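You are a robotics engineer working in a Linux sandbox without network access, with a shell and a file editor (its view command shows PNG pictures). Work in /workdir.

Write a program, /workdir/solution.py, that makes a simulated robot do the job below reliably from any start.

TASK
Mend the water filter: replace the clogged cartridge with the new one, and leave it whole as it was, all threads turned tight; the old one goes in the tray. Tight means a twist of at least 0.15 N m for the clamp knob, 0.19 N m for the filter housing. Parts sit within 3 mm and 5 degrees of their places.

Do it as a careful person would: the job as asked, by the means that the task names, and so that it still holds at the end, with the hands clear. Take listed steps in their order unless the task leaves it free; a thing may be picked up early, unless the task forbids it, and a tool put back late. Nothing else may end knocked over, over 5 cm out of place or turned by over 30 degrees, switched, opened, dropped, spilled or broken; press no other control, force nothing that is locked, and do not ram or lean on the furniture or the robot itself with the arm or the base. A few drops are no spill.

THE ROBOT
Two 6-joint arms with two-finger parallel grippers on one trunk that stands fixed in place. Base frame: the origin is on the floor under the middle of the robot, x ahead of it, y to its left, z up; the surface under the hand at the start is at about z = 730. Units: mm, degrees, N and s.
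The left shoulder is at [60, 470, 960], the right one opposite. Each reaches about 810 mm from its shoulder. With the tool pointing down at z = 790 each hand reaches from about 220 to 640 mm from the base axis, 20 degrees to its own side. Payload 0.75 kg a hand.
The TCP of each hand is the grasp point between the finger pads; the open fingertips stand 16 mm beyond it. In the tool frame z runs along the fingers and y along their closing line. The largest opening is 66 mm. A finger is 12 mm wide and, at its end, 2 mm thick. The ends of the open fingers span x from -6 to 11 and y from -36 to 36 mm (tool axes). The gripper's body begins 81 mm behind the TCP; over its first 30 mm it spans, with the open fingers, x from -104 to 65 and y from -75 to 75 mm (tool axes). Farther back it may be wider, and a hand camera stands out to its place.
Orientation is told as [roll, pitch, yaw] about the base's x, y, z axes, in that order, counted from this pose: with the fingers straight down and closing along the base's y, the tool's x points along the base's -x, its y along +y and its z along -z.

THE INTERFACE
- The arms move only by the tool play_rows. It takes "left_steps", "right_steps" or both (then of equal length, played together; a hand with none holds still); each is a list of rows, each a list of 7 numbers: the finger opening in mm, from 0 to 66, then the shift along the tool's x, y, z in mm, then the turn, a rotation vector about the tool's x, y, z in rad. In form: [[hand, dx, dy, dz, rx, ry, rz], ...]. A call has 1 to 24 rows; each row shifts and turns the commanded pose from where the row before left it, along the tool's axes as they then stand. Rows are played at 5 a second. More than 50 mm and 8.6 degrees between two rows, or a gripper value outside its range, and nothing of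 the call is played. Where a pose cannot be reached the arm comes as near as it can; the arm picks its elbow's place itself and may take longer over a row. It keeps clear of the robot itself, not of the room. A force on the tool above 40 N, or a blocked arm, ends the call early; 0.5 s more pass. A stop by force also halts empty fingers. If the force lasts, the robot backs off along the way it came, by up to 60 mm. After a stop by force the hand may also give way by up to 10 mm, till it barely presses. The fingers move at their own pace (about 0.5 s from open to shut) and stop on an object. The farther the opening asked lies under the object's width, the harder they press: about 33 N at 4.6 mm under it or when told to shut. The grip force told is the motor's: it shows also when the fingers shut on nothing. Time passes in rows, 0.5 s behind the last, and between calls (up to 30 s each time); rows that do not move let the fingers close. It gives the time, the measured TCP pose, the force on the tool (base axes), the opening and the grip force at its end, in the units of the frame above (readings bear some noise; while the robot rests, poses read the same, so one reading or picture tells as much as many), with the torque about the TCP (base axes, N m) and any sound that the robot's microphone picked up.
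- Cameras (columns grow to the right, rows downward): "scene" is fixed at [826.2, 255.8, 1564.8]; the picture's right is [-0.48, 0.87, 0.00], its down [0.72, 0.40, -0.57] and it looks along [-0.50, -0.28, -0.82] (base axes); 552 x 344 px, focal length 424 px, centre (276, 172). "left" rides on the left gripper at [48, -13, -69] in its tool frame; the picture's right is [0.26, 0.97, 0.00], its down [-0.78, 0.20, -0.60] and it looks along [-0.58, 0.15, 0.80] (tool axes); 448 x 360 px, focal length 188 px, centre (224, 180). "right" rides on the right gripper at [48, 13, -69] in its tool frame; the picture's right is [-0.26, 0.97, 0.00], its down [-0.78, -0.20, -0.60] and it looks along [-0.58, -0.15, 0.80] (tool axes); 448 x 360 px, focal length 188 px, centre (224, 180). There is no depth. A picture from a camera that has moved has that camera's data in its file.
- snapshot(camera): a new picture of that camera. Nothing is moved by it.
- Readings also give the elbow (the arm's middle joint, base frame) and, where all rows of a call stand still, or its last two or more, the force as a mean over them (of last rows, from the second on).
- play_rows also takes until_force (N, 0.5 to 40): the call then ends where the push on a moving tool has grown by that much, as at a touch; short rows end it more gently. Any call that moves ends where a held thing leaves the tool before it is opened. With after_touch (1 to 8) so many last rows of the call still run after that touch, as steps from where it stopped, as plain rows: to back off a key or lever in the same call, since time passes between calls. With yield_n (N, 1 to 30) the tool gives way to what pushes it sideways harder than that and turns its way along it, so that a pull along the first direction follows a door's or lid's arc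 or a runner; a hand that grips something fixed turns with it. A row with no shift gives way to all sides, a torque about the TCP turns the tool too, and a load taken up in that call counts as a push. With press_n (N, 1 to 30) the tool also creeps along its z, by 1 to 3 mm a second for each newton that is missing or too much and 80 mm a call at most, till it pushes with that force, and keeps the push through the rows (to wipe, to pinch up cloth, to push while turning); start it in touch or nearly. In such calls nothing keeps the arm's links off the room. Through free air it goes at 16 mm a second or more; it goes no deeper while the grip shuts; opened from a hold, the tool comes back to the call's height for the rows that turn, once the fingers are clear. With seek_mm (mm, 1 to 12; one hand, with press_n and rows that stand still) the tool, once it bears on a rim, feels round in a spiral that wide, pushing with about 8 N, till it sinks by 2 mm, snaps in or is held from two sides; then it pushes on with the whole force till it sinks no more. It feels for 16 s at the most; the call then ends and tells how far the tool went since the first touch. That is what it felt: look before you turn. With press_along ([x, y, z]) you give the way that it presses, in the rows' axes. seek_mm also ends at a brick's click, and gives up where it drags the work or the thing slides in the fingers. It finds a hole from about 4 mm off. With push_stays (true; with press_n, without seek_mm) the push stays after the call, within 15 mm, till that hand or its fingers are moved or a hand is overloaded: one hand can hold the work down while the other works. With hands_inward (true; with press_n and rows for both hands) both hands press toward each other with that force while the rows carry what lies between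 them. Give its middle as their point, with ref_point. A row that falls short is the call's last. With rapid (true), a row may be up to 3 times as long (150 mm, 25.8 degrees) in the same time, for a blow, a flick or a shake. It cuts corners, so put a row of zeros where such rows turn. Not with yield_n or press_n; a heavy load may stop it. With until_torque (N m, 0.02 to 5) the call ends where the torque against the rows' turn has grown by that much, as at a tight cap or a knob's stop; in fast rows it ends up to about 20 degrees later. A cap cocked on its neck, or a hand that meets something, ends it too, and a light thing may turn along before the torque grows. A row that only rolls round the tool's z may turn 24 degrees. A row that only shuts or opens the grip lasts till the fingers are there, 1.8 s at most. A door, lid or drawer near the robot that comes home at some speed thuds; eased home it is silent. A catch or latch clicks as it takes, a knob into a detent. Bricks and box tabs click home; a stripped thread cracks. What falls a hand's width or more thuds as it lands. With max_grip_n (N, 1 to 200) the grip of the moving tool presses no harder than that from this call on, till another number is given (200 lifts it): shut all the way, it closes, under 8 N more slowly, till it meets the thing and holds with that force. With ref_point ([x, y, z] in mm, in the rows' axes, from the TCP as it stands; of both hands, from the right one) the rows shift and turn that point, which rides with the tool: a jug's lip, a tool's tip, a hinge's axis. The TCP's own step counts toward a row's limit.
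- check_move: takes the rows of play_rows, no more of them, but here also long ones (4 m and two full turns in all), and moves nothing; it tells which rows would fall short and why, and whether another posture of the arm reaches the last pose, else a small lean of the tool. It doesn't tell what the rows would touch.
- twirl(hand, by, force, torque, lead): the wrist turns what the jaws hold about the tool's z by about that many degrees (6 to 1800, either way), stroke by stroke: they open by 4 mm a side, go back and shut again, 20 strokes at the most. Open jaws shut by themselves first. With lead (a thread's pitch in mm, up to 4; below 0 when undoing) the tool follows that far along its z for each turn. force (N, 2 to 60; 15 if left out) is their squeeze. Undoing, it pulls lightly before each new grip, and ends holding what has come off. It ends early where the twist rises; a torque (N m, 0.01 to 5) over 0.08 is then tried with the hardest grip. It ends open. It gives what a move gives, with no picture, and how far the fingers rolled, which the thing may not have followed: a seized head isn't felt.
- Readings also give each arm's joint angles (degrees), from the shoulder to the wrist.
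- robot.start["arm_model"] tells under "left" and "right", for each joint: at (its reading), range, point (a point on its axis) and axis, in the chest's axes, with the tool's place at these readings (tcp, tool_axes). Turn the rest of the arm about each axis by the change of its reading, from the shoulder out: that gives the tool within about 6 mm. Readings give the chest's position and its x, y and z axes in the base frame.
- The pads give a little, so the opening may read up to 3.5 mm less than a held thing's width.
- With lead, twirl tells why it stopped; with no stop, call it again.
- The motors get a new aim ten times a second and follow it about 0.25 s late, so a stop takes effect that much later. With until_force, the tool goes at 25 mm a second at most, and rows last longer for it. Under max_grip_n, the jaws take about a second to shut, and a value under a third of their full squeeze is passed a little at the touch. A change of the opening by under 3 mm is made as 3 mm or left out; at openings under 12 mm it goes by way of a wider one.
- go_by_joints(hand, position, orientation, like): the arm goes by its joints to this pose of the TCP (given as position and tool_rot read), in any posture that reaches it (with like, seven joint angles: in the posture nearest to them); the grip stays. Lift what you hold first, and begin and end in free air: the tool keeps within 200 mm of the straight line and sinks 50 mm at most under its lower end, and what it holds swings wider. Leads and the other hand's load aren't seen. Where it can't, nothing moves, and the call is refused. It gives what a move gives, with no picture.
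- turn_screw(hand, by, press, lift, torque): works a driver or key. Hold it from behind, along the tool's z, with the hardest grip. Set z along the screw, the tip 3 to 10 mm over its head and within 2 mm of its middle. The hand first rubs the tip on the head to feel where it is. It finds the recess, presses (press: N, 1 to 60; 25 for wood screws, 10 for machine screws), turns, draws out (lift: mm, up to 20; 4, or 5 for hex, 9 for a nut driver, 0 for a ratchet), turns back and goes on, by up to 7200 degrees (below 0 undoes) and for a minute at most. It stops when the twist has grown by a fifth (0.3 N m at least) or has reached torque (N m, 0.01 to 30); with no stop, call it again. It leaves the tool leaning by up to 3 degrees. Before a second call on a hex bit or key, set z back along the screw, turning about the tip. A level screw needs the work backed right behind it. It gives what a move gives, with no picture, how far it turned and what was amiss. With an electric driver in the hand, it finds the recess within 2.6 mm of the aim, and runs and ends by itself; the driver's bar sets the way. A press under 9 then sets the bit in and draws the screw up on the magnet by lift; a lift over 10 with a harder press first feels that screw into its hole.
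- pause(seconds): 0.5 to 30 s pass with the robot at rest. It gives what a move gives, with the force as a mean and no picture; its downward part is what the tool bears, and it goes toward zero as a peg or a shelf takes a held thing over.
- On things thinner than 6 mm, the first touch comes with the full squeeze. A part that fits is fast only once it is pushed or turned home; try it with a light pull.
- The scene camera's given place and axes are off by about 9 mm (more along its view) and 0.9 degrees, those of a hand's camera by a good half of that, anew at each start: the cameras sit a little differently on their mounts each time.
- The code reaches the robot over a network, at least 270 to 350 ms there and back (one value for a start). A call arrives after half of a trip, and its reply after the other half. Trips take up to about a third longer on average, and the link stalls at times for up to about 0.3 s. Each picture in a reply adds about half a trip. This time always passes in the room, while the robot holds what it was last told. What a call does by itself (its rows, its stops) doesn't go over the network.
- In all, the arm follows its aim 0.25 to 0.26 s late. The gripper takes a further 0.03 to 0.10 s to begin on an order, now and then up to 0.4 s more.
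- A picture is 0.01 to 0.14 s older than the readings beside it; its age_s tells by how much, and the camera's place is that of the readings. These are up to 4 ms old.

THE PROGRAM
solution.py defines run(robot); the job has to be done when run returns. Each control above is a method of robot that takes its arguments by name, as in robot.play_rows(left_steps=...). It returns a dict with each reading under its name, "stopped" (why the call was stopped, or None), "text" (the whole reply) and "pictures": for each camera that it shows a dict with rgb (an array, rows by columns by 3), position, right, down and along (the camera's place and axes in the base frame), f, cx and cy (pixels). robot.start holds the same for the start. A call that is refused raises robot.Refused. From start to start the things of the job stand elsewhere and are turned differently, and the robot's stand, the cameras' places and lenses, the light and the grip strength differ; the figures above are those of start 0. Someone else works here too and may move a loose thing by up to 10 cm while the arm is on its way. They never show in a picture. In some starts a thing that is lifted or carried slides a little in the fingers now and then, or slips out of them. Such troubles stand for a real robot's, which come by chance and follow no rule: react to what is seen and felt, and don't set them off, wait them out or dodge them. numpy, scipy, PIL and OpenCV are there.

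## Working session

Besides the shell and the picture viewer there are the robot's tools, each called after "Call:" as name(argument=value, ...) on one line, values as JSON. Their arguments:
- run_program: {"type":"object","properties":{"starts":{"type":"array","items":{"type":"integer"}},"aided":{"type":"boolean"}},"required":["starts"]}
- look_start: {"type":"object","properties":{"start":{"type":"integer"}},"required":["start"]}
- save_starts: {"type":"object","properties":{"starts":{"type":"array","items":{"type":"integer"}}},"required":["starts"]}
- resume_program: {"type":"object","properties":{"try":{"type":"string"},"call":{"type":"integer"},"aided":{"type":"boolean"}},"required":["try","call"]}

Start 0 reads:
clock: 0.0
left_position: [273.0, 97.6, 1079.4]
left_tool_rot: [0.6, 0.3, -0.1]
left_contact_force: [-0.9, 0.2, -0.2]
left_wrist_torque: [-0.02, 0.01, -0.01]
left_gripper_width: 66.0
left_gripper_force: 0.2
left_joint angles: [60.2, 14.9, 0.0, 66.5, 0.0, 99.3, 60.1]
left_elbow: [127.0, 353.1, 1235.0]
right_position: [363.3, -206.8, 1016.9]
right_tool_rot: [-0.4, 0.5, 0.0]
right_contact_force: [0.7, -1.0, 0.4]
right_wrist_torque: [0.01, 0.01, 0.02]
right_gripper_width: 66.0
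right_gripper_force: 0.1
right_joint angles: [41.0, 8.9, 0.0, 86.9, 0.0, 84.9, 40.9]
right_elbow: [140.1, -401.0, 1247.0]
chest position: [0.1, -0.2, 960.0]
chest axes: [[1.0, -0.0002, 0.0], [0.0002, 1.0, 0.0], [0.0, 0.0, 1.0]]
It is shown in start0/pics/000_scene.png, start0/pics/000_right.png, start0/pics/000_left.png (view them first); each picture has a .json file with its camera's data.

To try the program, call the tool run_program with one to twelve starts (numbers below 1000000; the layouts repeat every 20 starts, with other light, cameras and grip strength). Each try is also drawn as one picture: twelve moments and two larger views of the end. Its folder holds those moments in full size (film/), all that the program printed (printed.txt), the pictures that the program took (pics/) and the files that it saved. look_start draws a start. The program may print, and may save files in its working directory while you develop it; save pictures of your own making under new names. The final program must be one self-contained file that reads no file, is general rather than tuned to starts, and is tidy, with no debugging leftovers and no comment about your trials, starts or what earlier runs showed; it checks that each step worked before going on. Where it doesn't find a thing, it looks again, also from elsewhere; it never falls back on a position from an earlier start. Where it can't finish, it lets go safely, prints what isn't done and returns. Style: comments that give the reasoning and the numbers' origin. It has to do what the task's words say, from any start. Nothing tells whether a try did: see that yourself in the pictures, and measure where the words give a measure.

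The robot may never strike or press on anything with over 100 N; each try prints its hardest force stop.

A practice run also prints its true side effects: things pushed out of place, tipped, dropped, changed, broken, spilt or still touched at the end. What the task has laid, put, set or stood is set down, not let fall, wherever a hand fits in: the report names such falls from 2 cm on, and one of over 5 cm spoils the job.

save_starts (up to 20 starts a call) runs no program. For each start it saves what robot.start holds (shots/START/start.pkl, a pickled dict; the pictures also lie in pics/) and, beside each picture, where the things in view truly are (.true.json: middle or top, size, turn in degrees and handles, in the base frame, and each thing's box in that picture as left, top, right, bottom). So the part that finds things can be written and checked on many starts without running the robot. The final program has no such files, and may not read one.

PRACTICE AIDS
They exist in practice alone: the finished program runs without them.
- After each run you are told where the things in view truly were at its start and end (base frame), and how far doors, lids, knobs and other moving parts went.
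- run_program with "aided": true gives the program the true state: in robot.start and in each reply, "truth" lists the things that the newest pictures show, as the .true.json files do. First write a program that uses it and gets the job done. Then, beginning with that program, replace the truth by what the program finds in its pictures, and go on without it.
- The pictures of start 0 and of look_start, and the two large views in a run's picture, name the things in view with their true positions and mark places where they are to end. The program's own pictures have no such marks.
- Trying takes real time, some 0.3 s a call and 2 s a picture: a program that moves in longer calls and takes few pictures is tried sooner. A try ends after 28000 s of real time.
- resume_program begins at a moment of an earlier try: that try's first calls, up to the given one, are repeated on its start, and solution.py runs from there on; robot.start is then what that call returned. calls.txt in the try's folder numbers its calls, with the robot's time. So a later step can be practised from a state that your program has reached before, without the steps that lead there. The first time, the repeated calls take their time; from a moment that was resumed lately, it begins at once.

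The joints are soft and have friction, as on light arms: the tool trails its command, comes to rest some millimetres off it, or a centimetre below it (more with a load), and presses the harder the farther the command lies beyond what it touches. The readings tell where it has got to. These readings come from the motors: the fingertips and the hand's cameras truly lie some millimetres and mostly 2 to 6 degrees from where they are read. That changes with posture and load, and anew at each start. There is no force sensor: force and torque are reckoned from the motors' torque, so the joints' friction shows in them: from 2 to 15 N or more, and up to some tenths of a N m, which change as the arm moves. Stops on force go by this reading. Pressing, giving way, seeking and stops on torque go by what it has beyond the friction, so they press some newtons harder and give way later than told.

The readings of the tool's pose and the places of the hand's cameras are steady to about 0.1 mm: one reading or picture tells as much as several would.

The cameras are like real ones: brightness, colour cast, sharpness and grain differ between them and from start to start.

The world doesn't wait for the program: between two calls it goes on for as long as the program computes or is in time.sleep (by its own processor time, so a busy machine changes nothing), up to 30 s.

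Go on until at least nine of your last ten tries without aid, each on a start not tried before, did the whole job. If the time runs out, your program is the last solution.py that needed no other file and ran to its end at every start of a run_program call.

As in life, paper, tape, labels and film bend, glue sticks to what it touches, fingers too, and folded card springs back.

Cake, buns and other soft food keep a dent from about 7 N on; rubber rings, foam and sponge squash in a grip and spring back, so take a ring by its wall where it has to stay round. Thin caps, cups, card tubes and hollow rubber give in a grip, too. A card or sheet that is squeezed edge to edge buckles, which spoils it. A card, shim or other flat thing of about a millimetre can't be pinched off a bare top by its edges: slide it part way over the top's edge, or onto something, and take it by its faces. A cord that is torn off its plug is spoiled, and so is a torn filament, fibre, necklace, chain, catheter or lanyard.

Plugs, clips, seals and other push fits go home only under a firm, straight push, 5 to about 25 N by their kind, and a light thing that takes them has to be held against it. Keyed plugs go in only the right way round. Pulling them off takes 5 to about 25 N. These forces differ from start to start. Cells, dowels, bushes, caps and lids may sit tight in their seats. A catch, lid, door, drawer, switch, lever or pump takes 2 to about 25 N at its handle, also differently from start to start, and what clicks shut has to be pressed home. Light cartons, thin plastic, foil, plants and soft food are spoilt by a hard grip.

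```bash
cd /workdir; ls -laR . | head -50; cat start0/pics/*.json; nproc; free -g; python3 -c "import cv2, numpy, scipy; print(cv2.__version__, numpy.__version__, scipy.__version__)"; python3 --version
```

```text
.:
total 16
drwxr-xr-x  4 agent agent 4096 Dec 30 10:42 .
drwxr-xr-x 22 root  root  4096 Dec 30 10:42 ..
drwxr-xr-x  2 agent agent 4096 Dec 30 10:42 pics
drwxr-xr-x  3 agent agent 4096 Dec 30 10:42 start0

./pics:
total 8
drwxr-xr-x 2 agent agent 4096 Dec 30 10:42 .
drwxr-xr-x 4 agent agent 4096 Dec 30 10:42 ..

./start0:
total 12
drwxr-xr-x 3 agent agent 4096 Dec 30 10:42 .
drwxr-xr-x 4 agent agent 4096 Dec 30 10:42 ..
drwxr-xr-x 2 agent agent 4096 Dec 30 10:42 pics

./start0/pics:
total 664
drwxr-xr-x 2 agent agent   4096 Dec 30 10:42 .
drwxr-xr-x 3 agent agent   4096 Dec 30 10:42 ..
-rw-r--r-- 1 agent agent    195 Jan  1  1970 000_left.json
-rw-r--r-- 1 agent agent 196536 Jan  1  1970 000_left.png
-rw-r--r-- 1 agent agent    199 Jan  1  1970 000_right.json
-rw-r--r-- 1 agent agent 213193 Jan  1  1970 000_right.png
-rw-r--r-- 1 agent agent    196 Jan  1  1970 000_scene.json
-rw-r--r-- 1 agent agent 245083 Jan  1  1970 000_scene.png
{"position": [225.2, 84.7, 1149.0], "right": [-0.2525, 0.9676, 0.0112], "down": [0.7796, 0.1965, 0.5947], "along": [0.5732, 0.1589, -0.8039], "f": 188.4, "cx": 224.0, "cy": 180.0, "age_s": 0.041}{"position": [315.3, -193.9, 1085.7], "right": [0.2572, 0.9663, -0.0102], "down": [0.7797, -0.2013, 0.5929], "along": [0.5708, -0.1604, -0.8053], "f": 188.4, "cx": 224.0, "cy": 180.0, "age_s": 0.037}{"position": [826.2, 255.8, 1564.8], "right": [-0.4843, 0.8749, 0.0], "down": [0.7182, 0.3976, -0.5711], "along": [-0.4997, -0.2766, -0.8209], "f": 423.5, "cx": 276.0, "cy": 172.0, "age_s": 0.027}2
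               total        used        free      shared  buff/cache   available
Mem:               3           0           3           0           0           3
Swap:              0           0           0
4.12.0 2.3.5 1.16.1
Python 3.13.15
```

View /workdir/start0/pics/000_scene.png

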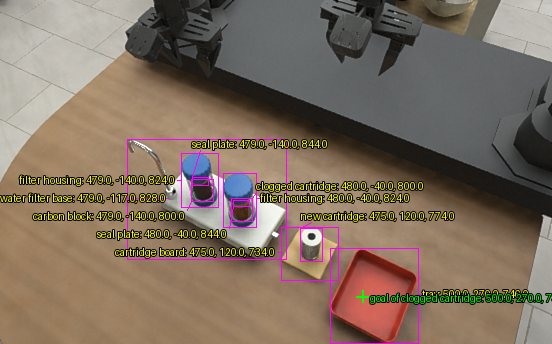

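View /workdir/start0/pics/000_right.png

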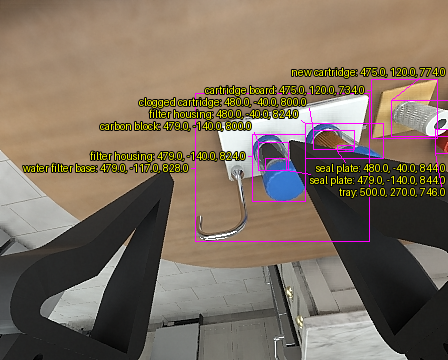

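View /workdir/start0/pics/000_left.png

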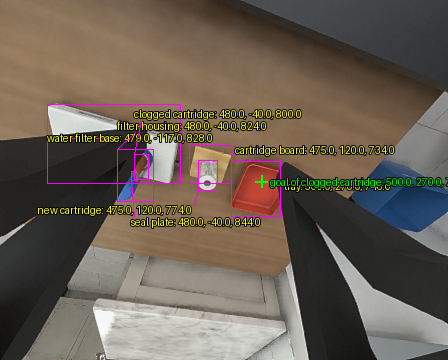

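Call:
save_starts(starts=[0,1,2,3,4,5,6,7,8,9,10,11,12,13,14,15,16,17,18,19])

```text
shots/0: start.pkl, pics/000_scene.true.json, pics/000_right.true.json, pics/000_left.true.json
shots/1: start.pkl, pics/000_scene.true.json, pics/000_right.true.json, pics/000_left.true.json
shots/2: start.pkl, pics/000_scene.true.json, pics/000_right.true.json, pics/000_left.true.json
shots/3: start.pkl, pics/000_scene.true.json, pics/000_right.true.json, pics/000_left.true.json
shots/4: start.pkl, pics/000_scene.true.json, pics/000_right.true.json, pics/000_left.true.json
shots/5: start.pkl, pics/000_scene.true.json, pics/000_right.true.json, pics/000_left.true.json
shots/6: start.pkl, pics/000_scene.true.json, pics/000_right.true.json, pics/000_left.true.json
shots/7: start.pkl, pics/000_scene.true.json, pics/000_right.true.json, pics/000_left.true.json
shots/8: start.pkl, pics/000_scene.true.json, pics/000_right.true.json, pics/000_left.true.json
shots/9: start.pkl, pics/000_scene.true.json, pics/000_right.true.json, pics/000_left.true.json
shots/10: start.pkl, pics/000_scene.true.json, pics/000_right.true.json, pics/000_left.true.json
shots/11: start.pkl, pics/000_scene.true.json, pics/000_right.true.json, pics/000_left.true.json
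shots/12: start.pkl, pics/000_scene.true.json, pics/000_right.true.json, pics/000_left.true.json
shots/13: start.pkl, pics/000_scene.true.json, pics/000_right.true.json, pics/000_left.true.json
shots/14: start.pkl, pics/000_scene.true.json, pics/000_right.true.json, pics/000_left.true.json
shots/15: start.pkl, pics/000_scene.true.json, pics/000_right.true.json, pics/000_left.true.json
shots/16: start.pkl, pics/000_scene.true.json, pics/000_right.true.json, pics/000_left.true.json
shots/17: start.pkl, pics/000_scene.true.json, pics/000_right.true.json, pics/000_left.true.json
shots/18: start.pkl, pics/000_scene.true.json, pics/000_right.true.json, pics/000_left.true.json
shots/19: start.pkl, pics/000_scene.true.json, pics/000_right.true.json, pics/000_left.true.json
```

```bash
cd /workdir; ls -R . | head -60
```

```text
.:
pics
shots
start0

./pics:

./shots:
0
1
10
11
12
13
14
15
16
17
18
19
2
3
4
5
6
7
8
9

./shots/0:
pics
start.pkl

./shots/0/pics:
000_left.json
000_left.png
000_left.true.json
000_right.json
000_right.png
000_right.true.json
000_scene.json
000_scene.png
000_scene.true.json

./shots/1:
pics
start.pkl

./shots/1/pics:
000_left.json
000_left.png
000_left.true.json
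000_right.json
000_right.png
000_right.true.json
000_scene.json
000_scene.png
000_scene.true.json

./shots/10:
```

```bash
cd /workdir; cat shots/0/pics/000_scene.true.json; echo; python3 -c "
import pickle
d=pickle.load(open('shots/0/start.pkl','rb'))
for k,v in d.items():
    if k=='pictures':
        for c,p in v.items(): print(c,{a:(b if a!='rgb' else b.shape) for a,b in p.items()})
    else: print(k,':',v)
"
```

```text
{"time_s": 0.0, "things": [{"name": "water filter base", "centre": [479.0, -117.0, 828.0], "size": [328.0, 120.0, 196.0], "yaw": -91.0, "tilt": 0, "foot_top_z": [730.0, 926.0], "box": [127, 139, 286, 259]}, {"name": "new cartridge", "centre": [475.0, 120.0, 774.0], "size": [40.0, 40.0, 72.0], "yaw": -90.0, "tilt": 0, "foot_top_z": [738.0, 810.0], "box": [300, 228, 322, 261]}, {"name": "seal plate", "centre": [480.0, -40.0, 844.0], "size": [39.0, 37.0, 16.0], "yaw": -91.0, "tilt": 0, "foot_top_z": [836.0, 852.0], "box": [233, 200, 249, 206]}, {"name": "carbon block", "centre": [479.0, -140.0, 800.0], "size": [40.0, 40.0, 72.0], "yaw": -91.0, "tilt": 0, "foot_top_z": [764.0, 836.0], "box": [191, 179, 213, 201]}, {"name": "seal plate", "centre": [479.0, -140.0, 844.0], "size": [39.0, 37.0, 16.0], "yaw": -91.0, "tilt": 0, "foot_top_z": [836.0, 852.0], "box": [192, 177, 208, 185]}, {"name": "filter housing", "centre": [480.0, -40.0, 824.0], "size": [58.0, 58.0, 120.0], "yaw": -91.0, "tilt": 0, "foot_top_z": [764.0, 884.0], "box": [223, 173, 256, 227]}, {"name": "filter housing", "centre": [479.0, -140.0, 824.0], "size": [58.0, 58.0, 120.0], "yaw": -91.0, "tilt": 0, "foot_top_z": [764.0, 884.0], "box": [181, 153, 218, 207]}, {"name": "clogged cartridge", "centre": [480.0, -40.0, 800.0], "size": [40.0, 40.0, 72.0], "yaw": -91.0, "tilt": 0, "foot_top_z": [764.0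, 836.0], "box": [231, 198, 252, 221]}, {"name": "filter scrap", "top": [500.0, 270.0, 734.0], "size": [116.0, 136.0], "yaw": -90.0}, {"name": "cartridge board", "centre": [475.0, 120.0, 734.0], "size": [90.0, 90.0, 8.0], "yaw": -90.0, "tilt": 0, "foot_top_z": [730.0, 738.0], "box": [281, 227, 338, 280]}, {"name": "tray", "centre": [500.0, 270.0, 746.0], "size": [130.0, 150.0, 32.0], "yaw": -90.0, "tilt": 0, "foot_top_z": [730.0, 762.0], "box": [330, 248, 418, 343]}]}
stopped : None
text : clock: 0.0
left_position: [273.0, 97.6, 1079.4]
left_tool_rot: [0.6, 0.3, -0.1]
left_contact_force: [-0.9, 0.2, -0.2]
left_wrist_torque: [-0.02, 0.01, -0.01]
left_gripper_width: 66.0
left_gripper_force: 0.2
left_joint angles: [60.2, 14.9, 0.0, 66.5, 0.0, 99.3, 60.1]
left_elbow: [127.0, 353.1, 1235.0]
right_position: [363.3, -206.8, 1016.9]
right_tool_rot: [-0.4, 0.5, 0.0]
right_contact_force: [0.7, -1.0, 0.4]
right_wrist_torque: [0.01, 0.01, 0.02]
right_gripper_width: 66.0
right_gripper_force: 0.1
right_joint angles: [41.0, 8.9, 0.0, 86.9, 0.0, 84.9, 40.9]
right_elbow: [140.1, -401.0, 1247.0]
chest position: [0.1, -0.2, 960.0]
chest axes: [[1.0, -0.0002, 0.0], [0.0002, 1.0, 0.0], [0.0, 0.0, 1.0]]
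clock : 0.0
left_position : [273.0, 97.6, 1079.4]
left_tool_rot : [0.6, 0.3, -0.1]
left_contact_force : [-0.9, 0.2, -0.2]
left_wrist_torque : [-0.02, 0.01, -0.01]
left_gripper_width : 66.0
left_gripper_force : 0.2
left_joint angles : [60.2, 14.9, 0.0, 66.5, 0.0, 99.3, 60.1]
left_elbow : [127.0, 353.1, 1235.0]
right_position : [363.3, -206.8, 1016.9]
right_tool_rot : [-0.4, 0.5, 0.0]
right_contact_force : [0.7, -1.0, 0.4]
right_wrist_torque : [0.01, 0.01, 0.02]
right_gripper_width : 66.0
right_gripper_force : 0.1
right_joint angles : [41.0, 8.9, 0.0, 86.9, 0.0, 84.9, 40.9]
right_elbow : [140.1, -401.0, 1247.0]
chest position : [0.1, -0.2, 960.0]
chest axes : [[1.0, -0.0002, 0.0], [0.0002, 1.0, 0.0], [0.0, 0.0, 1.0]]
scene {'position': array([ 826.2,  255.8, 1564.8]), 'right': array([-0.4843,  0.8749,  0.    ]), 'down': array([ 0.7182,  0.3976, -0.5711]), 'along': array([-0.4997, -0.2766, -0.8209]), 'f': 423.5, 'cx': 276.0, 'cy': 172.0, 'age_s': 0.027, 'rgb': (344, 552, 3)}
right {'position': array([ 315.3, -193.9, 1085.7]), 'right': array([ 0.2572,  0.9663, -0.0102]), 'down': array([ 0.7797, -0.2013,  0.5929]), 'along': array([ 0.5708, -0.1604, -0.8053]), 'f': 188.4, 'cx': 224.0, 'cy': 180.0, 'age_s': 0.037, 'rgb': (360, 448, 3)}
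left {'position': array([ 225.2,   84.7, 1149. ]), 'right': array([-0.2525,  0.9676,  0.0112]), 'down': array([0.7796, 0.1965, 0.5947]), 'along': array([ 0.5732,  0.1589, -0.8039]), 'f': 188.4, 'cx': 224.0, 'cy': 180.0, 'age_s': 0.041, 'rgb': (360, 448, 3)}
arm_model : {'left': {'at': [60.22, 14.89, 0.01, 66.55, 0.01, 99.3, 60.06], 'range': [[-175.0, 175.0], [-104.0, 70.0], [0.0, 0.0], [2.0, 178.0], [-175.0, 175.0], [-105.0, 126.0], [-175.0, 175.0]], 'point': [[60.0, 470.0, -48.0], [60.0, 470.0, 0.0], [60.0, 470.0, 0.0], [126.9, 353.1, 274.6], [225.1, 181.5, 304.4], [274.2, 95.7, 319.3], [273.6, 96.8, 214.5]], 'axis': [[0.0, 0.0, -1.0], [0.8679, 0.4967, 0.0], [0.0, 0.0, 0.0], [0.8679, 0.4967, 0.0], [-0.4912, 0.8582, -0.1489], [0.8679, 0.4967, -0.0002], [0.0066, -0.011, 0.9999]], 'slides': [False, False, False, False, False, False, False], 'tcp': [273.0, 97.9, 119.5], 'tool_axes': [[-1.0, 0.0019, 0.0058], [0.002, 0.9999, 0.011], [-0.0058, 0.011, -0.9999]]}, 'right': {'at': [40.95, 8.94, 0.0, 86.87, 0.0, 84.85, 40.86], 'range': [[-175.0, 175.0], [-104.0, 70.0], [0.0, 0.0], [2.0, 178.0], [-175.0, 175.0], [-105.0, 126.0], [-175.0, 175.0]], 'point': [[60.0, -470.0, -48.1], [60.0, -470.0, 0.0], [60.0, -470.0, 0.0], [139.6, -400.9, 287.1], [289.9, -270.5, 266.8], [365.1, -205.3, 256.7], [364.1, -206.1, 152.0]], 'axis': [[0.0, 0.0, 1.0], [-0.6554, 0.7553, 0.0], [0.0, 0.0, 0.0], [-0.6554, 0.7553, 0.0], [0.7514, 0.652, -0.1013], [-0.6554, 0.7553, 0.0], [-0.0088, -0.0077, -0.9999]], 'slides': [False, False, False, False, False, False, False], 'tcp': [363.4, -206.8, 57.0], 'tool_axes': [[-1.0, -0.0007, 0.008], [-0.0008, 1.0, -0.0077], [-0.008, -0.0077, -0.9999]]}}
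```

```bash
cd /workdir; mkdir -p tmp; python3 -c "
import cv2, numpy as np
for g in range(3):
    ims=[cv2.imread(f'shots/{i}/pics/000_scene.png') for i in range(g*9,min(20,g*9+9))]
    for i,im in enumerate(ims): cv2.putText(im,str(g*9+i),(5,20),0,0.7,(0,255,255),2)
    while len(ims)<9: ims.append(ims[0]*0)
    cv2.imwrite(f'tmp/m{g}.png',np.vstack([np.hstack(ims[r*3:r*3+3]) for r in range(3)]))
"
```

```text
(no output)
```

View /workdir/tmp/m0.png

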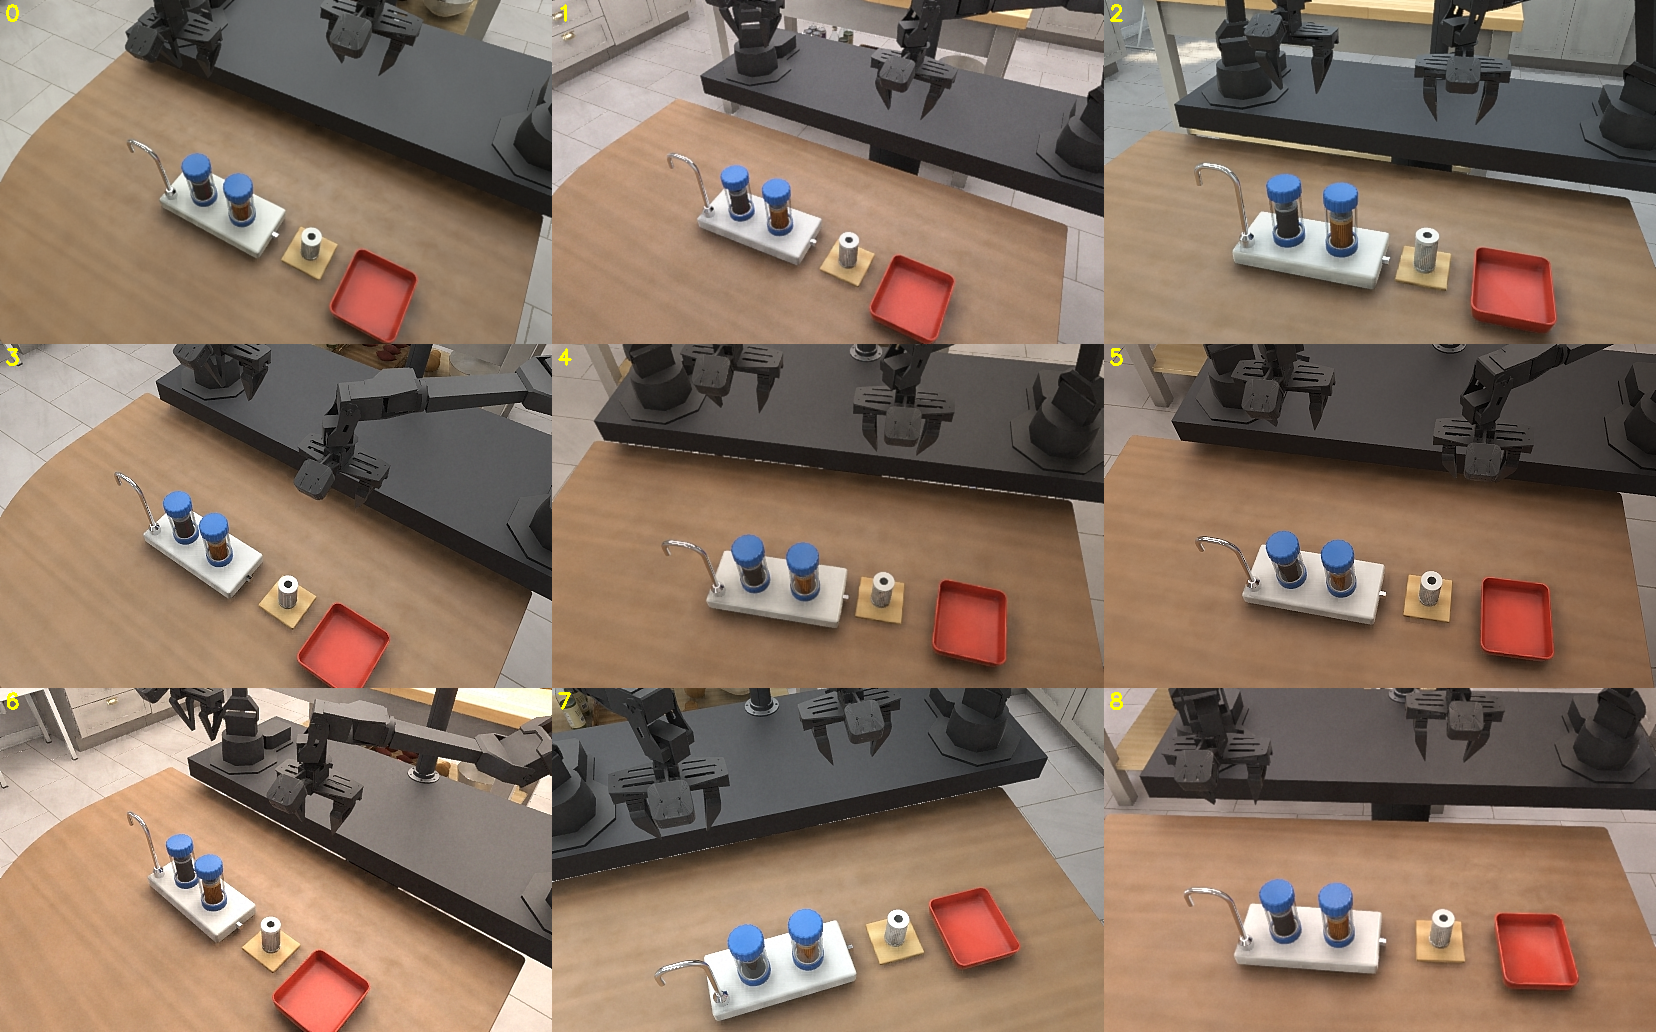

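View /workdir/tmp/m1.png

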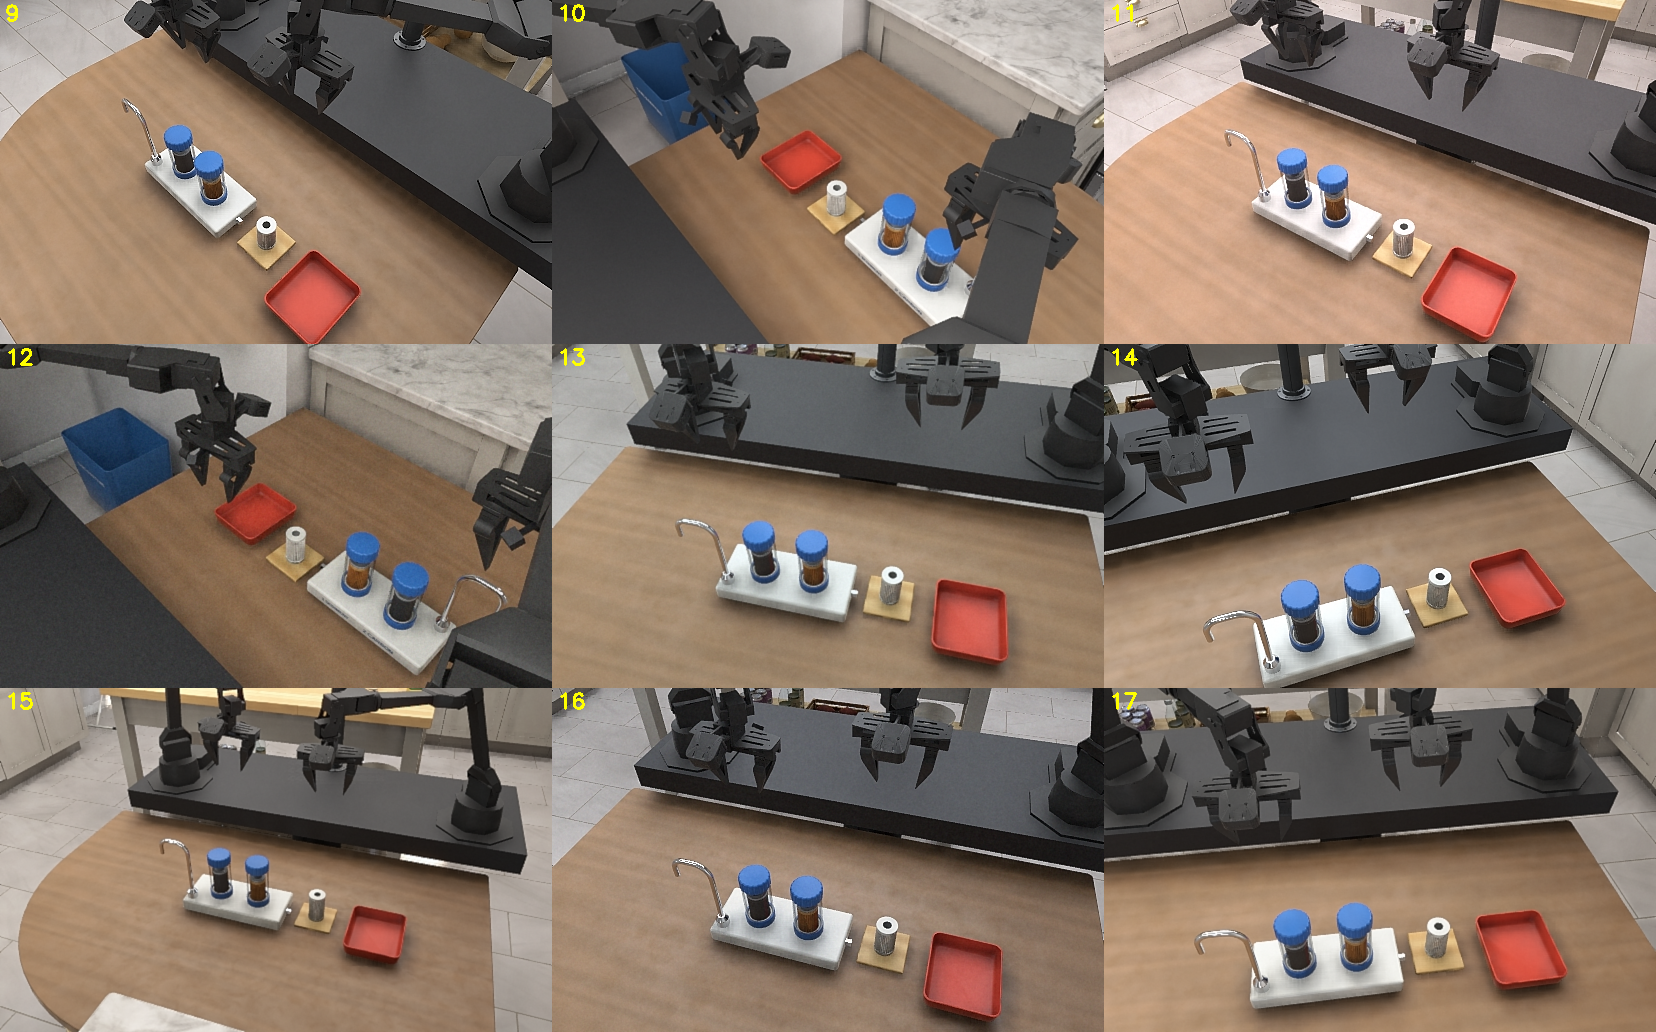

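```bash
cd /workdir; python3 -c "
import json,pickle
for i in range(20):
    d=pickle.load(open(f'shots/{i}/start.pkl','rb'))
    print('---',i,d['left_position'],d['right_position'],d['chest position'], d['pictures']['scene']['position'], d['pictures']['scene']['f'], d['pictures']['left']['f'])
    T={}
    for c in ['scene','left','right']:
        for t in json.load(open(f'shots/{i}/pics/000_{c}.true.json'))['things']:
            T[(t['name'],tuple(t.get('centre',t.get('top'))))]=t
    for k in sorted(T):
        t=T[k]
        print('  ',k[0],k[1],t['size'],t['yaw'],t.get('foot_top_z'), {a:b for a,b in t.items() if a not in ('name','centre','top','size','yaw','foot_top_z','box','tilt')} or '')
" | head -150
```

```text
--- 0 [273.0, 97.6, 1079.4] [363.3, -206.8, 1016.9] [0.1, -0.2, 960.0] [ 826.2  255.8 1564.8] 423.5 188.4
   carbon block (479.0, -140.0, 800.0) [40.0, 40.0, 72.0] -91.0 [764.0, 836.0] 
   cartridge board (475.0, 120.0, 734.0) [90.0, 90.0, 8.0] -90.0 [730.0, 738.0] 
   clogged cartridge (480.0, -40.0, 800.0) [40.0, 40.0, 72.0] -91.0 [764.0, 836.0] 
   filter housing (479.0, -140.0, 824.0) [58.0, 58.0, 120.0] -91.0 [764.0, 884.0] 
   filter housing (480.0, -40.0, 824.0) [58.0, 58.0, 120.0] -91.0 [764.0, 884.0] 
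   filter scrap (500.0, 270.0, 734.0) [116.0, 136.0] -90.0 None 
   new cartridge (475.0, 120.0, 774.0) [40.0, 40.0, 72.0] -90.0 [738.0, 810.0] 
   seal plate (479.0, -140.0, 844.0) [39.0, 37.0, 16.0] -91.0 [836.0, 852.0] 
   seal plate (480.0, -40.0, 844.0) [39.0, 37.0, 16.0] -91.0 [836.0, 852.0] 
   tray (500.0, 270.0, 746.0) [130.0, 150.0, 32.0] -90.0 [730.0, 762.0] 
   water filter base (479.0, -117.0, 828.0) [328.0, 120.0, 196.0] -91.0 [730.0, 926.0] 
--- 1 [340.1, 98.1, 1019.7] [326.7, -260.8, 1088.8] [0.1, -0.1, 960.2] [ 996.3  252.5 1444.7] 398.2 188.4
   carbon block (532.0, -195.0, 800.0) [40.0, 40.0, 72.0] -87.0 [764.0, 836.0] 
   cartridge board (525.0, 70.0, 734.0) [90.0, 90.0, 8.0] -90.0 [730.0, 738.0] 
   clogged cartridge (527.0, -95.0, 800.0) [40.0, 40.0, 72.0] -87.0 [764.0, 836.0] 
   filter housing (527.0, -95.0, 824.0) [58.0, 58.0, 120.0] -87.0 [764.0, 884.0] 
   filter housing (532.0, -195.0, 824.0) [58.0, 58.0, 120.0] -87.0 [764.0, 884.0] 
   filter scrap (550.0, 220.0, 734.0) [116.0, 136.0] -90.0 None 
   new cartridge (525.0, 70.0, 774.0) [40.0, 40.0, 72.0] -90.0 [738.0, 810.0] 
   seal plate (527.0, -95.0, 844.0) [39.0, 37.0, 16.0] -87.0 [836.0, 852.0] 
   seal plate (532.0, -195.0, 844.0) [39.0, 37.0, 16.0] -87.0 [836.0, 852.0] 
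   tray (550.0, 220.0, 746.0) [130.0, 150.0, 32.0] -90.0 [730.0, 762.0] 
   water filter base (531.0, -172.0, 828.0) [328.0, 120.0, 196.0] -87.0 [730.0, 926.0] 
--- 2 [344.5, 80.3, 976.7] [372.6, -190.6, 1012.6] [0.1, -0.1, 959.7] [1081.9  114.1 1323.8] 457.2 188.4
   carbon block (490.0, -178.0, 800.0) [40.0, 40.0, 72.0] -90.0 [764.0, 836.0] 
   cartridge board (475.0, 70.0, 734.0) [90.0, 90.0, 8.0] -90.0 [730.0, 738.0] 
   clogged cartridge (490.0, -78.0, 800.0) [40.0, 40.0, 72.0] -90.0 [764.0, 836.0] 
   filter housing (490.0, -178.0, 824.0) [58.0, 58.0, 120.0] -90.0 [764.0, 884.0] 
   filter housing (490.0, -78.0, 824.0) [58.0, 58.0, 120.0] -90.0 [764.0, 884.0] 
   filter scrap (500.0, 220.0, 734.0) [116.0, 136.0] -90.0 None 
   new cartridge (475.0, 70.0, 774.0) [40.0, 40.0, 72.0] -90.0 [738.0, 810.0] 
   seal plate (490.0, -178.0, 844.0) [39.0, 37.0, 16.0] -90.0 [836.0, 852.0] 
   seal plate (490.0, -78.0, 844.0) [39.0, 37.0, 16.0] -90.0 [836.0, 852.0] 
   tray (500.0, 220.0, 746.0) [130.0, 150.0, 32.0] -90.0 [730.0, 762.0] 
   water filter base (490.0, -155.0, 828.0) [328.0, 120.0, 196.0] -90.0 [730.0, 926.0] 
--- 3 [343.8, 84.6, 978.2] [308.0, -174.8, 1071.1] [-0.0, -0.0, 960.2] [ 810.1  289.9 1545.4] 423.5 188.4
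   carbon block (486.0, -205.0, 800.0) [40.0, 40.0, 72.0] -90.0 [764.0, 836.0] 
   cartridge board (475.0, 70.0, 734.0) [90.0, 90.0, 8.0] -90.0 [730.0, 738.0] 
   clogged cartridge (485.0, -105.0, 800.0) [40.0, 40.0, 72.0] -90.0 [764.0, 836.0] 
   filter housing (485.0, -105.0, 824.0) [58.0, 58.0, 120.0] -90.0 [764.0, 884.0] 
   filter housing (486.0, -205.0, 824.0) [58.0, 58.0, 120.0] -90.0 [764.0, 884.0] 
   filter scrap (500.0, 220.0, 734.0) [116.0, 136.0] -90.0 None 
   new cartridge (475.0, 70.0, 774.0) [40.0, 40.0, 72.0] -90.0 [738.0, 810.0] 
   seal plate (485.0, -105.0, 844.0) [39.0, 37.0, 16.0] -90.0 [836.0, 852.0] 
   seal plate (486.0, -205.0, 844.0) [39.0, 37.0, 16.0] -90.0 [836.0, 852.0] 
   tray (500.0, 220.0, 746.0) [130.0, 150.0, 32.0] -90.0 [730.0, 762.0] 
   water filter base (485.0, -182.0, 828.0) [328.0, 120.0, 196.0] -90.0 [730.0, 926.0] 
--- 4 [336.1, 112.3, 1022.4] [315.3, -160.6, 1064.4] [-0.1, 0.0, 960.0] [ 906.5   97.  1556.4] 458.9 188.4
   carbon block (490.0, -128.0, 800.0) [40.0, 40.0, 72.0] -90.0 [764.0, 836.0] 
   cartridge board (475.0, 120.0, 734.0) [90.0, 90.0, 8.0] -90.0 [730.0, 738.0] 
   clogged cartridge (490.0, -28.0, 800.0) [40.0, 40.0, 72.0] -90.0 [764.0, 836.0] 
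   filter housing (490.0, -128.0, 824.0) [58.0, 58.0, 120.0] -90.0 [764.0, 884.0] 
   filter housing (490.0, -28.0, 824.0) [58.0, 58.0, 120.0] -90.0 [764.0, 884.0] 
   filter scrap (500.0, 290.0, 734.0) [116.0, 136.0] -94.0 None 
   new cartridge (475.0, 120.0, 774.0) [40.0, 40.0, 72.0] -90.0 [738.0, 810.0] 
   seal plate (490.0, -128.0, 844.0) [39.0, 37.0, 16.0] -90.0 [836.0, 852.0] 
   seal plate (490.0, -28.0, 844.0) [39.0, 37.0, 16.0] -90.0 [836.0, 852.0] 
   tray (500.0, 290.0, 746.0) [130.0, 150.0, 32.0] -94.0 [730.0, 762.0] 
   water filter base (490.0, -105.0, 828.0) [328.0, 120.0, 196.0] -90.0 [730.0, 926.0] 
--- 5 [346.4, 71.3, 977.5] [335.6, -249.5, 1037.4] [-0.1, 0.0, 960.1] [ 875.8  -12.9 1581.2] 472.6 188.4
   carbon block (482.0, -250.0, 800.0) [40.0, 40.0, 72.0] -92.0 [764.0, 836.0] 
   cartridge board (475.0, 20.0, 734.0) [90.0, 90.0, 8.0] -90.0 [730.0, 738.0] 
   clogged cartridge (486.0, -150.0, 800.0) [40.0, 40.0, 72.0] -92.0 [764.0, 836.0] 
   filter housing (482.0, -250.0, 824.0) [58.0, 58.0, 120.0] -92.0 [764.0, 884.0] 
   filter housing (486.0, -150.0, 824.0) [58.0, 58.0, 120.0] -92.0 [764.0, 884.0] 
   filter scrap (498.0, 185.0, 734.0) [116.0, 136.0] -89.0 None 
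   new cartridge (475.0, 20.0, 774.0) [40.0, 40.0, 72.0] -90.0 [738.0, 810.0] 
   seal plate (482.0, -250.0, 844.0) [39.0, 37.0, 16.0] -92.0 [836.0, 852.0] 
   seal plate (486.0, -150.0, 844.0) [39.0, 37.0, 16.0] -92.0 [836.0, 852.0] 
   tray (498.0, 185.0, 746.0) [130.0, 150.0, 32.0] -89.0 [730.0, 762.0] 
   water filter base (483.0, -227.0, 828.0) [328.0, 120.0, 196.0] -92.0 [730.0, 926.0] 
--- 6 [353.2, 21.9, 997.2] [339.3, -294.5, 1075.4] [-0.1, -0.0, 959.9] [ 838.2  364.3 1435.3] 401.7 188.4
   carbon block (482.0, -243.0, 800.0) [40.0, 40.0, 72.0] -92.0 [764.0, 836.0] 
   cartridge board (475.0, 20.0, 734.0) [90.0, 90.0, 8.0] -90.0 [730.0, 738.0] 
   clogged cartridge (485.0, -143.0, 800.0) [40.0, 40.0, 72.0] -92.0 [764.0, 836.0] 
   filter housing (482.0, -243.0, 824.0) [58.0, 58.0, 120.0] -92.0 [764.0, 884.0] 
   filter housing (485.0, -143.0, 824.0) [58.0, 58.0, 120.0] -92.0 [764.0, 884.0] 
   filter scrap (500.0, 170.0, 734.0) [116.0, 136.0] -90.0 None 
   new cartridge (475.0, 20.0, 774.0) [40.0, 40.0, 72.0] -90.0 [738.0, 810.0] 
   seal plate (482.0, -243.0, 844.0) [39.0, 37.0, 16.0] -92.0 [836.0, 852.0] 
   seal plate (485.0, -143.0, 844.0) [39.0, 37.0, 16.0] -92.0 [836.0, 852.0] 
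   tray (500.0, 170.0, 746.0) [130.0, 150.0, 32.0] -90.0 [730.0, 762.0] 
   water filter base (482.0, -220.0, 828.0) [328.0, 120.0, 196.0] -92.0 [730.0, 926.0] 
--- 7 [278.9, 79.4, 1054.9] [363.1, -206.5, 1044.0] [-0.1, 0.1, 960.1] [ 876.8 -119.6 1564.2] 472.6 188.4
   carbon block (482.0, -153.0, 800.0) [40.0, 40.0, 72.0] -89.0 [764.0, 836.0] 
   cartridge board (475.0, 120.0, 734.0) [90.0, 90.0, 8.0] -90.0 [730.0, 738.0] 
   clogged cartridge (479.0, -53.0, 800.0) [40.0, 40.0, 72.0] -89.0 [764.0, 836.0] 
   filter housing (479.0, -53.0, 824.0) [58.0, 58.0, 120.0] -89.0 [764.0, 884.0] 
   filter housing (482.0, -153.0, 824.0) [58.0, 58.0, 120.0] -89.0 [764.0, 884.0] 
   filter scrap (500.0, 270.0, 734.0) [116.0, 136.0] -90.0 None 
   new cartridge (475.0, 120.0, 774.0) [40.0, 40.0, 72.0] -90.0 [738.0, 810.0] 
   seal plate (479.0, -53.0, 844.0) [39.0, 37.0, 16.0] -89.0 [836.0, 852.0] 
   seal plate (482.0, -153.0, 844.0) [39.0, 37.0, 16.0] -89.0 [836.0, 852.0] 
   tray (500.0, 270.0, 746.0) [130.0, 150.0, 32.0] -90.0 [730.0, 762.0] 
   water filter base (481.0, -131.0, 828.0) [328.0, 120.0, 196.0] -89.0 [730.0, 926.0] 
--- 8 [347.4, 68.2, 1032.8] [444.1, -287.7, 1012.6] [0.0, 0.1, 960.0] [1018.8  -39.9 1526. ] 472.6 188.4
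   carbon block (533.0, -219.0, 800.0) [40.0, 40.0, 72.0] -92.0 [764.0, 836.0] 
   cartridge board (525.0, 70.0, 734.0) [90.0, 90.0, 8.0] -90.0 [730.0, 738.0] 
   clogged cartridge (537.0, -119.0, 800.0) [40.0, 40.0, 72.0] -92.0 [764.0, 836.0] 
   filter housing (533.0, -219.0, 824.0) [58.0, 58.0, 120.0] -92.0 [764.0, 884.0] 
   filter housing (537.0, -119.0, 824.0) [58.0, 58.0, 120.0] -92.0 [764.0, 884.0] 
   filter scrap (548.0, 241.0, 734.0) [116.0, 136.0] -90.0 None 
   new cartridge (525.0, 70.0, 774.0) [40.0, 40.0, 72.0] -90.0 [738.0, 810.0] 
   seal plate (533.0, -219.0, 844.0) [39.0, 37.0, 16.0] -92.0 [836.0, 852.0] 
   seal plate (537.0, -119.0, 844.0) [39.0, 37.0, 16.0] -92.0 [836.0, 852.0] 
   tray (548.0, 241.0, 746.0) [130.0, 150.0, 32.0] -90.0 [730.0, 762.0] 
   water filter base (534.0, -196.0, 828.0) [328.0, 120.0, 196.0] -92.0 [730.0, 926.0] 
--- 9 [343.6, 85.3, 1037.8] [375.3, -183.6, 1012.9] [0.1, -0.0, 960.0] [ 761.4  400.4 1534.1] 415.7 188.4
   carbon block (483.0, -134.0, 800.0) [40.0, 40.0, 72.0] -90.0 [764.0, 836.0] 
   cartridge board (475.0, 120.0, 734.0) [90.0, 90.0, 8.0] -90.0 [730.0, 738.0] 
   clogged cartridge (484.0, -34.0, 800.0) [40.0, 40.0, 72.0] -90.0 [764.0, 836.0] 
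   filter housing (483.0, -134.0, 824.0) [58.0, 58.0, 120.0] -90.0 [764.0, 884.0] 
   filter housing (484.0, -34.0, 824.0) [58.0, 58.0, 120.0] -90.0 [764.0, 884.0] 
   filter scrap (500.0, 270.0, 734.0) [116.0, 136.0] -90.0 None 
   new cartridge (475.0, 120.0, 774.0) [40.0, 40.0, 72.0] -90.0 [738.0, 810.0] 
   seal plate (483.0, -134.0, 844.0) [39.0, 37.0, 16.0] -90.0 [836.0, 852.0] 
   seal plate (484.0, -34.0, 844.0) [39.0, 37.0, 16.0] -90.0 [836.0, 852.0] 
   tray (500.0, 270.0, 746.0) [130.0, 150.0, 32.0] -90.0 [730.0, 762.0] 
   water filter base (483.0, -111.0, 828.0) [328.0, 120.0, 196.0] -90.0 [730.0, 926.0] 
--- 10 [282.8, 65.5, 1045.3] [417.1, -313.2, 1023.1] [0.1, 0.1, 960.0] [  49.9 -420.9 1540. ] 472.6 188.4
   carbon block (490.0, -228.0, 800.0) [40.0, 40.0, 72.0] -90.0 [764.0, 836.0] 
   cartridge board (475.0, 20.0, 734.0) [90.0, 90.0, 8.0] -90.0 [730.0, 738.0] 
   clogged cartridge (490.0, -128.0, 800.0) [40.0, 40.0, 72.0] -90.0 [764.0, 836.0] 
   filter housing (490.0, -228.0, 824.0) [58.0, 58.0, 120.0] -90.0 [764.0, 884.0] 
   filter housing (490.0, -128.0, 824.0) [58.0, 58.0, 120.0] -90.0 [764.0, 884.0] 
   filter scrap (500.0, 170.0, 734.0) [116.0, 136.0] -90.0 None 
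   new cartridge (475.0, 20.0, 774.0) [40.0, 40.0, 72.0] -90.0 [738.0, 810.0] 
   seal plate (490.0, -228.0, 844.0) [39.0, 37.0, 16.0] -90.0 [836.0, 852.0] 
   seal plate (490.0, -128.0, 844.0) [39.0, 37.0, 16.0] -90.0 [836.0, 852.0] 
   tray (500.0, 170.0, 746.0) [130.0, 150.0, 32.0] -90.0 [730.0, 762.0] 
   water filter base (490.0, -205.0, 828.0) [328.0, 120.0, 196.0] -90.0 [730.0, 926.0] 
--- 11 [333.7, 118.9, 1011.9] [364.0, -207.4, 1023.2] [-0.0, 0.0, 960.0] [ 950.9  360.  1401.5] 423.6 188.4
   carbon block (490.0, -128.0, 800.0) [40.0, 40.0, 72.0] -90.0 [764.0, 836.0] 
   cartridge board (475.0, 120.0, 734.0) [90.0, 90.0, 8.0] -90.0 [730.0, 738.0] 
   clogged cartridge (490.0, -28.0, 800.0) [40.0, 40.0, 72.0] -90.0 [764.0, 836.0] 
   filter housing (490.0, -128.0, 824.0) [58.0, 58.0, 120.0] -90.0 [764.0, 884.0] 
   filter housing (490.0, -28.0, 824.0) [58.0, 58.0, 120.0] -90.0 [764.0, 884.0] 
   filter scrap (500.0, 270.0, 734.0) [116.0, 136.0] -90.0 None 
   new cartridge (475.0, 120.0, 774.0) [40.0, 40.0, 72.0] -90.0 [738.0, 810.0] 
   seal plate (490.0, -128.0, 844.0) [39.0, 37.0, 16.0] -90.0 [836.0, 852.0] 
   seal plate (490.0, -28.0, 844.0) [39.0, 37.0, 16.0] -90.0 [836.0, 852.0] 
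   tray (500.0, 270.0, 746.0) [130.0, 150.0, 32.0] -90.0 [730.0, 762.0] 
   water filter base (490.0, -105.0, 828.0) [328.0, 120.0, 196.0] -90.0 [730.0, 926.0] 
--- 12 [344.2, 81.7, 976.7] [421.0, -375.4, 1074.6] [0.1, 0.1, 960.0] [ -18.2 -432.9 1493.8] 472.6 188.4
   carbon block (490.0, -228.0, 800.0) [40.0, 40.0, 72.0] -90.0 [764.0, 836.0] 
   cartridge board (475.0, 20.0, 734.0) [90.0, 90.0, 8.0] -90.0 [730.0, 738.0] 
   clogged cartridge (490.0, -128.0, 800.0) [40.0, 40.0, 72.0] -90.0 [764.0, 836.0] 
   filter housing (490.0, -228.0, 824.0) [58.0, 58.0, 120.0] -90.0 [764.0, 884.0] 
   filter housing (490.0, -128.0, 824.0) [58.0, 58.0, 120.0] -90.0 [764.0, 884.0] Exception ignored on flushing sys.stdout:
BrokenPipeError: [Errno 32] Broken pipe
```

```bash
cd /workdir; python3 -c "
import json,pickle
for i in range(20):
    d=pickle.load(open(f'shots/{i}/start.pkl','rb'))
    T={}
    for c in ['scene','left','right']:
        for t in json.load(open(f'shots/{i}/pics/000_{c}.true.json'))['things']:
            T[t['name']]=t
    print(i,[ (k[:5],T[k]['centre'][:2],T[k]['yaw']) for k in ['clogged cartridge','new cartridge','tray']], T['clogged cartridge']['foot_top_z'], set(T)-{'carbon block','cartridge board','clogged cartridge','filter housing','filter scrap','new cartridge','seal plate','tray','water filter base'})
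import cv2, numpy as np
out=[]
for i,c in [(2,'scene'),(14,'scene'),(12,'scene'),(2,'right'),(9,'right'),(3,'left')]:
    im=cv2.imread(f'shots/{i}/pics/000_{c}.png')
    ts=[t for t in json.load(open(f'shots/{i}/pics/000_{c}.true.json'))['things'] if t['name']=='filter housing']
    b=np.array([t['box'] for t in ts]); cx=(b[:,0].min()+b[:,2].max())//2; cy=(b[:,1].min()+b[:,3].max())//2
    out.append(cv2.resize(cv2.getRectSubPix(im,(130,110),(float(cx),float(cy))),None,fx=4,fy=4,interpolation=cv2.INTER_CUBIC))
cv2.imwrite('tmp/z.png',np.vstack([np.hstack(out[:3]),np.hstack(out[3:])]))
"
```

```text
0 [('clogg', [480.0, -40.0], -91.0), ('new c', [475.0, 120.0], -90.0), ('tray', [500.0, 270.0], -90.0)] [764.0, 836.0] set()
1 [('clogg', [527.0, -95.0], -87.0), ('new c', [525.0, 70.0], -90.0), ('tray', [550.0, 220.0], -90.0)] [764.0, 836.0] set()
2 [('clogg', [490.0, -78.0], -90.0), ('new c', [475.0, 70.0], -90.0), ('tray', [500.0, 220.0], -90.0)] [764.0, 836.0] set()
3 [('clogg', [485.0, -105.0], -90.0), ('new c', [475.0, 70.0], -90.0), ('tray', [500.0, 220.0], -90.0)] [764.0, 836.0] set()
4 [('clogg', [490.0, -28.0], -90.0), ('new c', [475.0, 120.0], -90.0), ('tray', [500.0, 290.0], -94.0)] [764.0, 836.0] set()
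5 [('clogg', [486.0, -150.0], -92.0), ('new c', [475.0, 20.0], -90.0), ('tray', [498.0, 185.0], -89.0)] [764.0, 836.0] set()
6 [('clogg', [485.0, -143.0], -92.0), ('new c', [475.0, 20.0], -90.0), ('tray', [500.0, 170.0], -90.0)] [764.0, 836.0] set()
7 [('clogg', [479.0, -53.0], -89.0), ('new c', [475.0, 120.0], -90.0), ('tray', [500.0, 270.0], -90.0)] [764.0, 836.0] set()
8 [('clogg', [537.0, -119.0], -92.0), ('new c', [525.0, 70.0], -90.0), ('tray', [548.0, 241.0], -90.0)] [764.0, 836.0] set()
9 [('clogg', [484.0, -34.0], -90.0), ('new c', [475.0, 120.0], -90.0), ('tray', [500.0, 270.0], -90.0)] [764.0, 836.0] set()
10 [('clogg', [490.0, -128.0], -90.0), ('new c', [475.0, 20.0], -90.0), ('tray', [500.0, 170.0], -90.0)] [764.0, 836.0] set()
11 [('clogg', [490.0, -28.0], -90.0), ('new c', [475.0, 120.0], -90.0), ('tray', [500.0, 270.0], -90.0)] [764.0, 836.0] set()
12 [('clogg', [490.0, -128.0], -90.0), ('new c', [475.0, 20.0], -90.0), ('tray', [500.0, 170.0], -90.0)] [764.0, 836.0] set()
13 [('clogg', [490.0, -28.0], -90.0), ('new c', [475.0, 120.0], -90.0), ('tray', [500.0, 270.0], -90.0)] [764.0, 836.0] set()
14 [('clogg', [490.0, -28.0], -90.0), ('new c', [475.0, 120.0], -90.0), ('tray', [500.0, 270.0], -90.0)] [764.0, 836.0] set()
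15 [('clogg', [490.0, -28.0], -90.0), ('new c', [475.0, 120.0], -90.0), ('tray', [500.0, 270.0], -90.0)] [764.0, 836.0] set()
16 [('clogg', [490.0, -28.0], -90.0), ('new c', [475.0, 120.0], -90.0), ('tray', [500.0, 270.0], -90.0)] [764.0, 836.0] set()
17 [('clogg', [490.0, -28.0], -90.0), ('new c', [475.0, 120.0], -90.0), ('tray', [500.0, 270.0], -90.0)] [764.0, 836.0] set()
18 [('clogg', [490.0, -28.0], -90.0), ('new c', [475.0, 120.0], -90.0), ('tray', [500.0, 270.0], -90.0)] [764.0, 836.0] set()
19 [('clogg', [490.0, -28.0], -90.0), ('new c', [475.0, 120.0], -90.0), ('tray', [500.0, 270.0], -90.0)] [764.0, 836.0] set()
```

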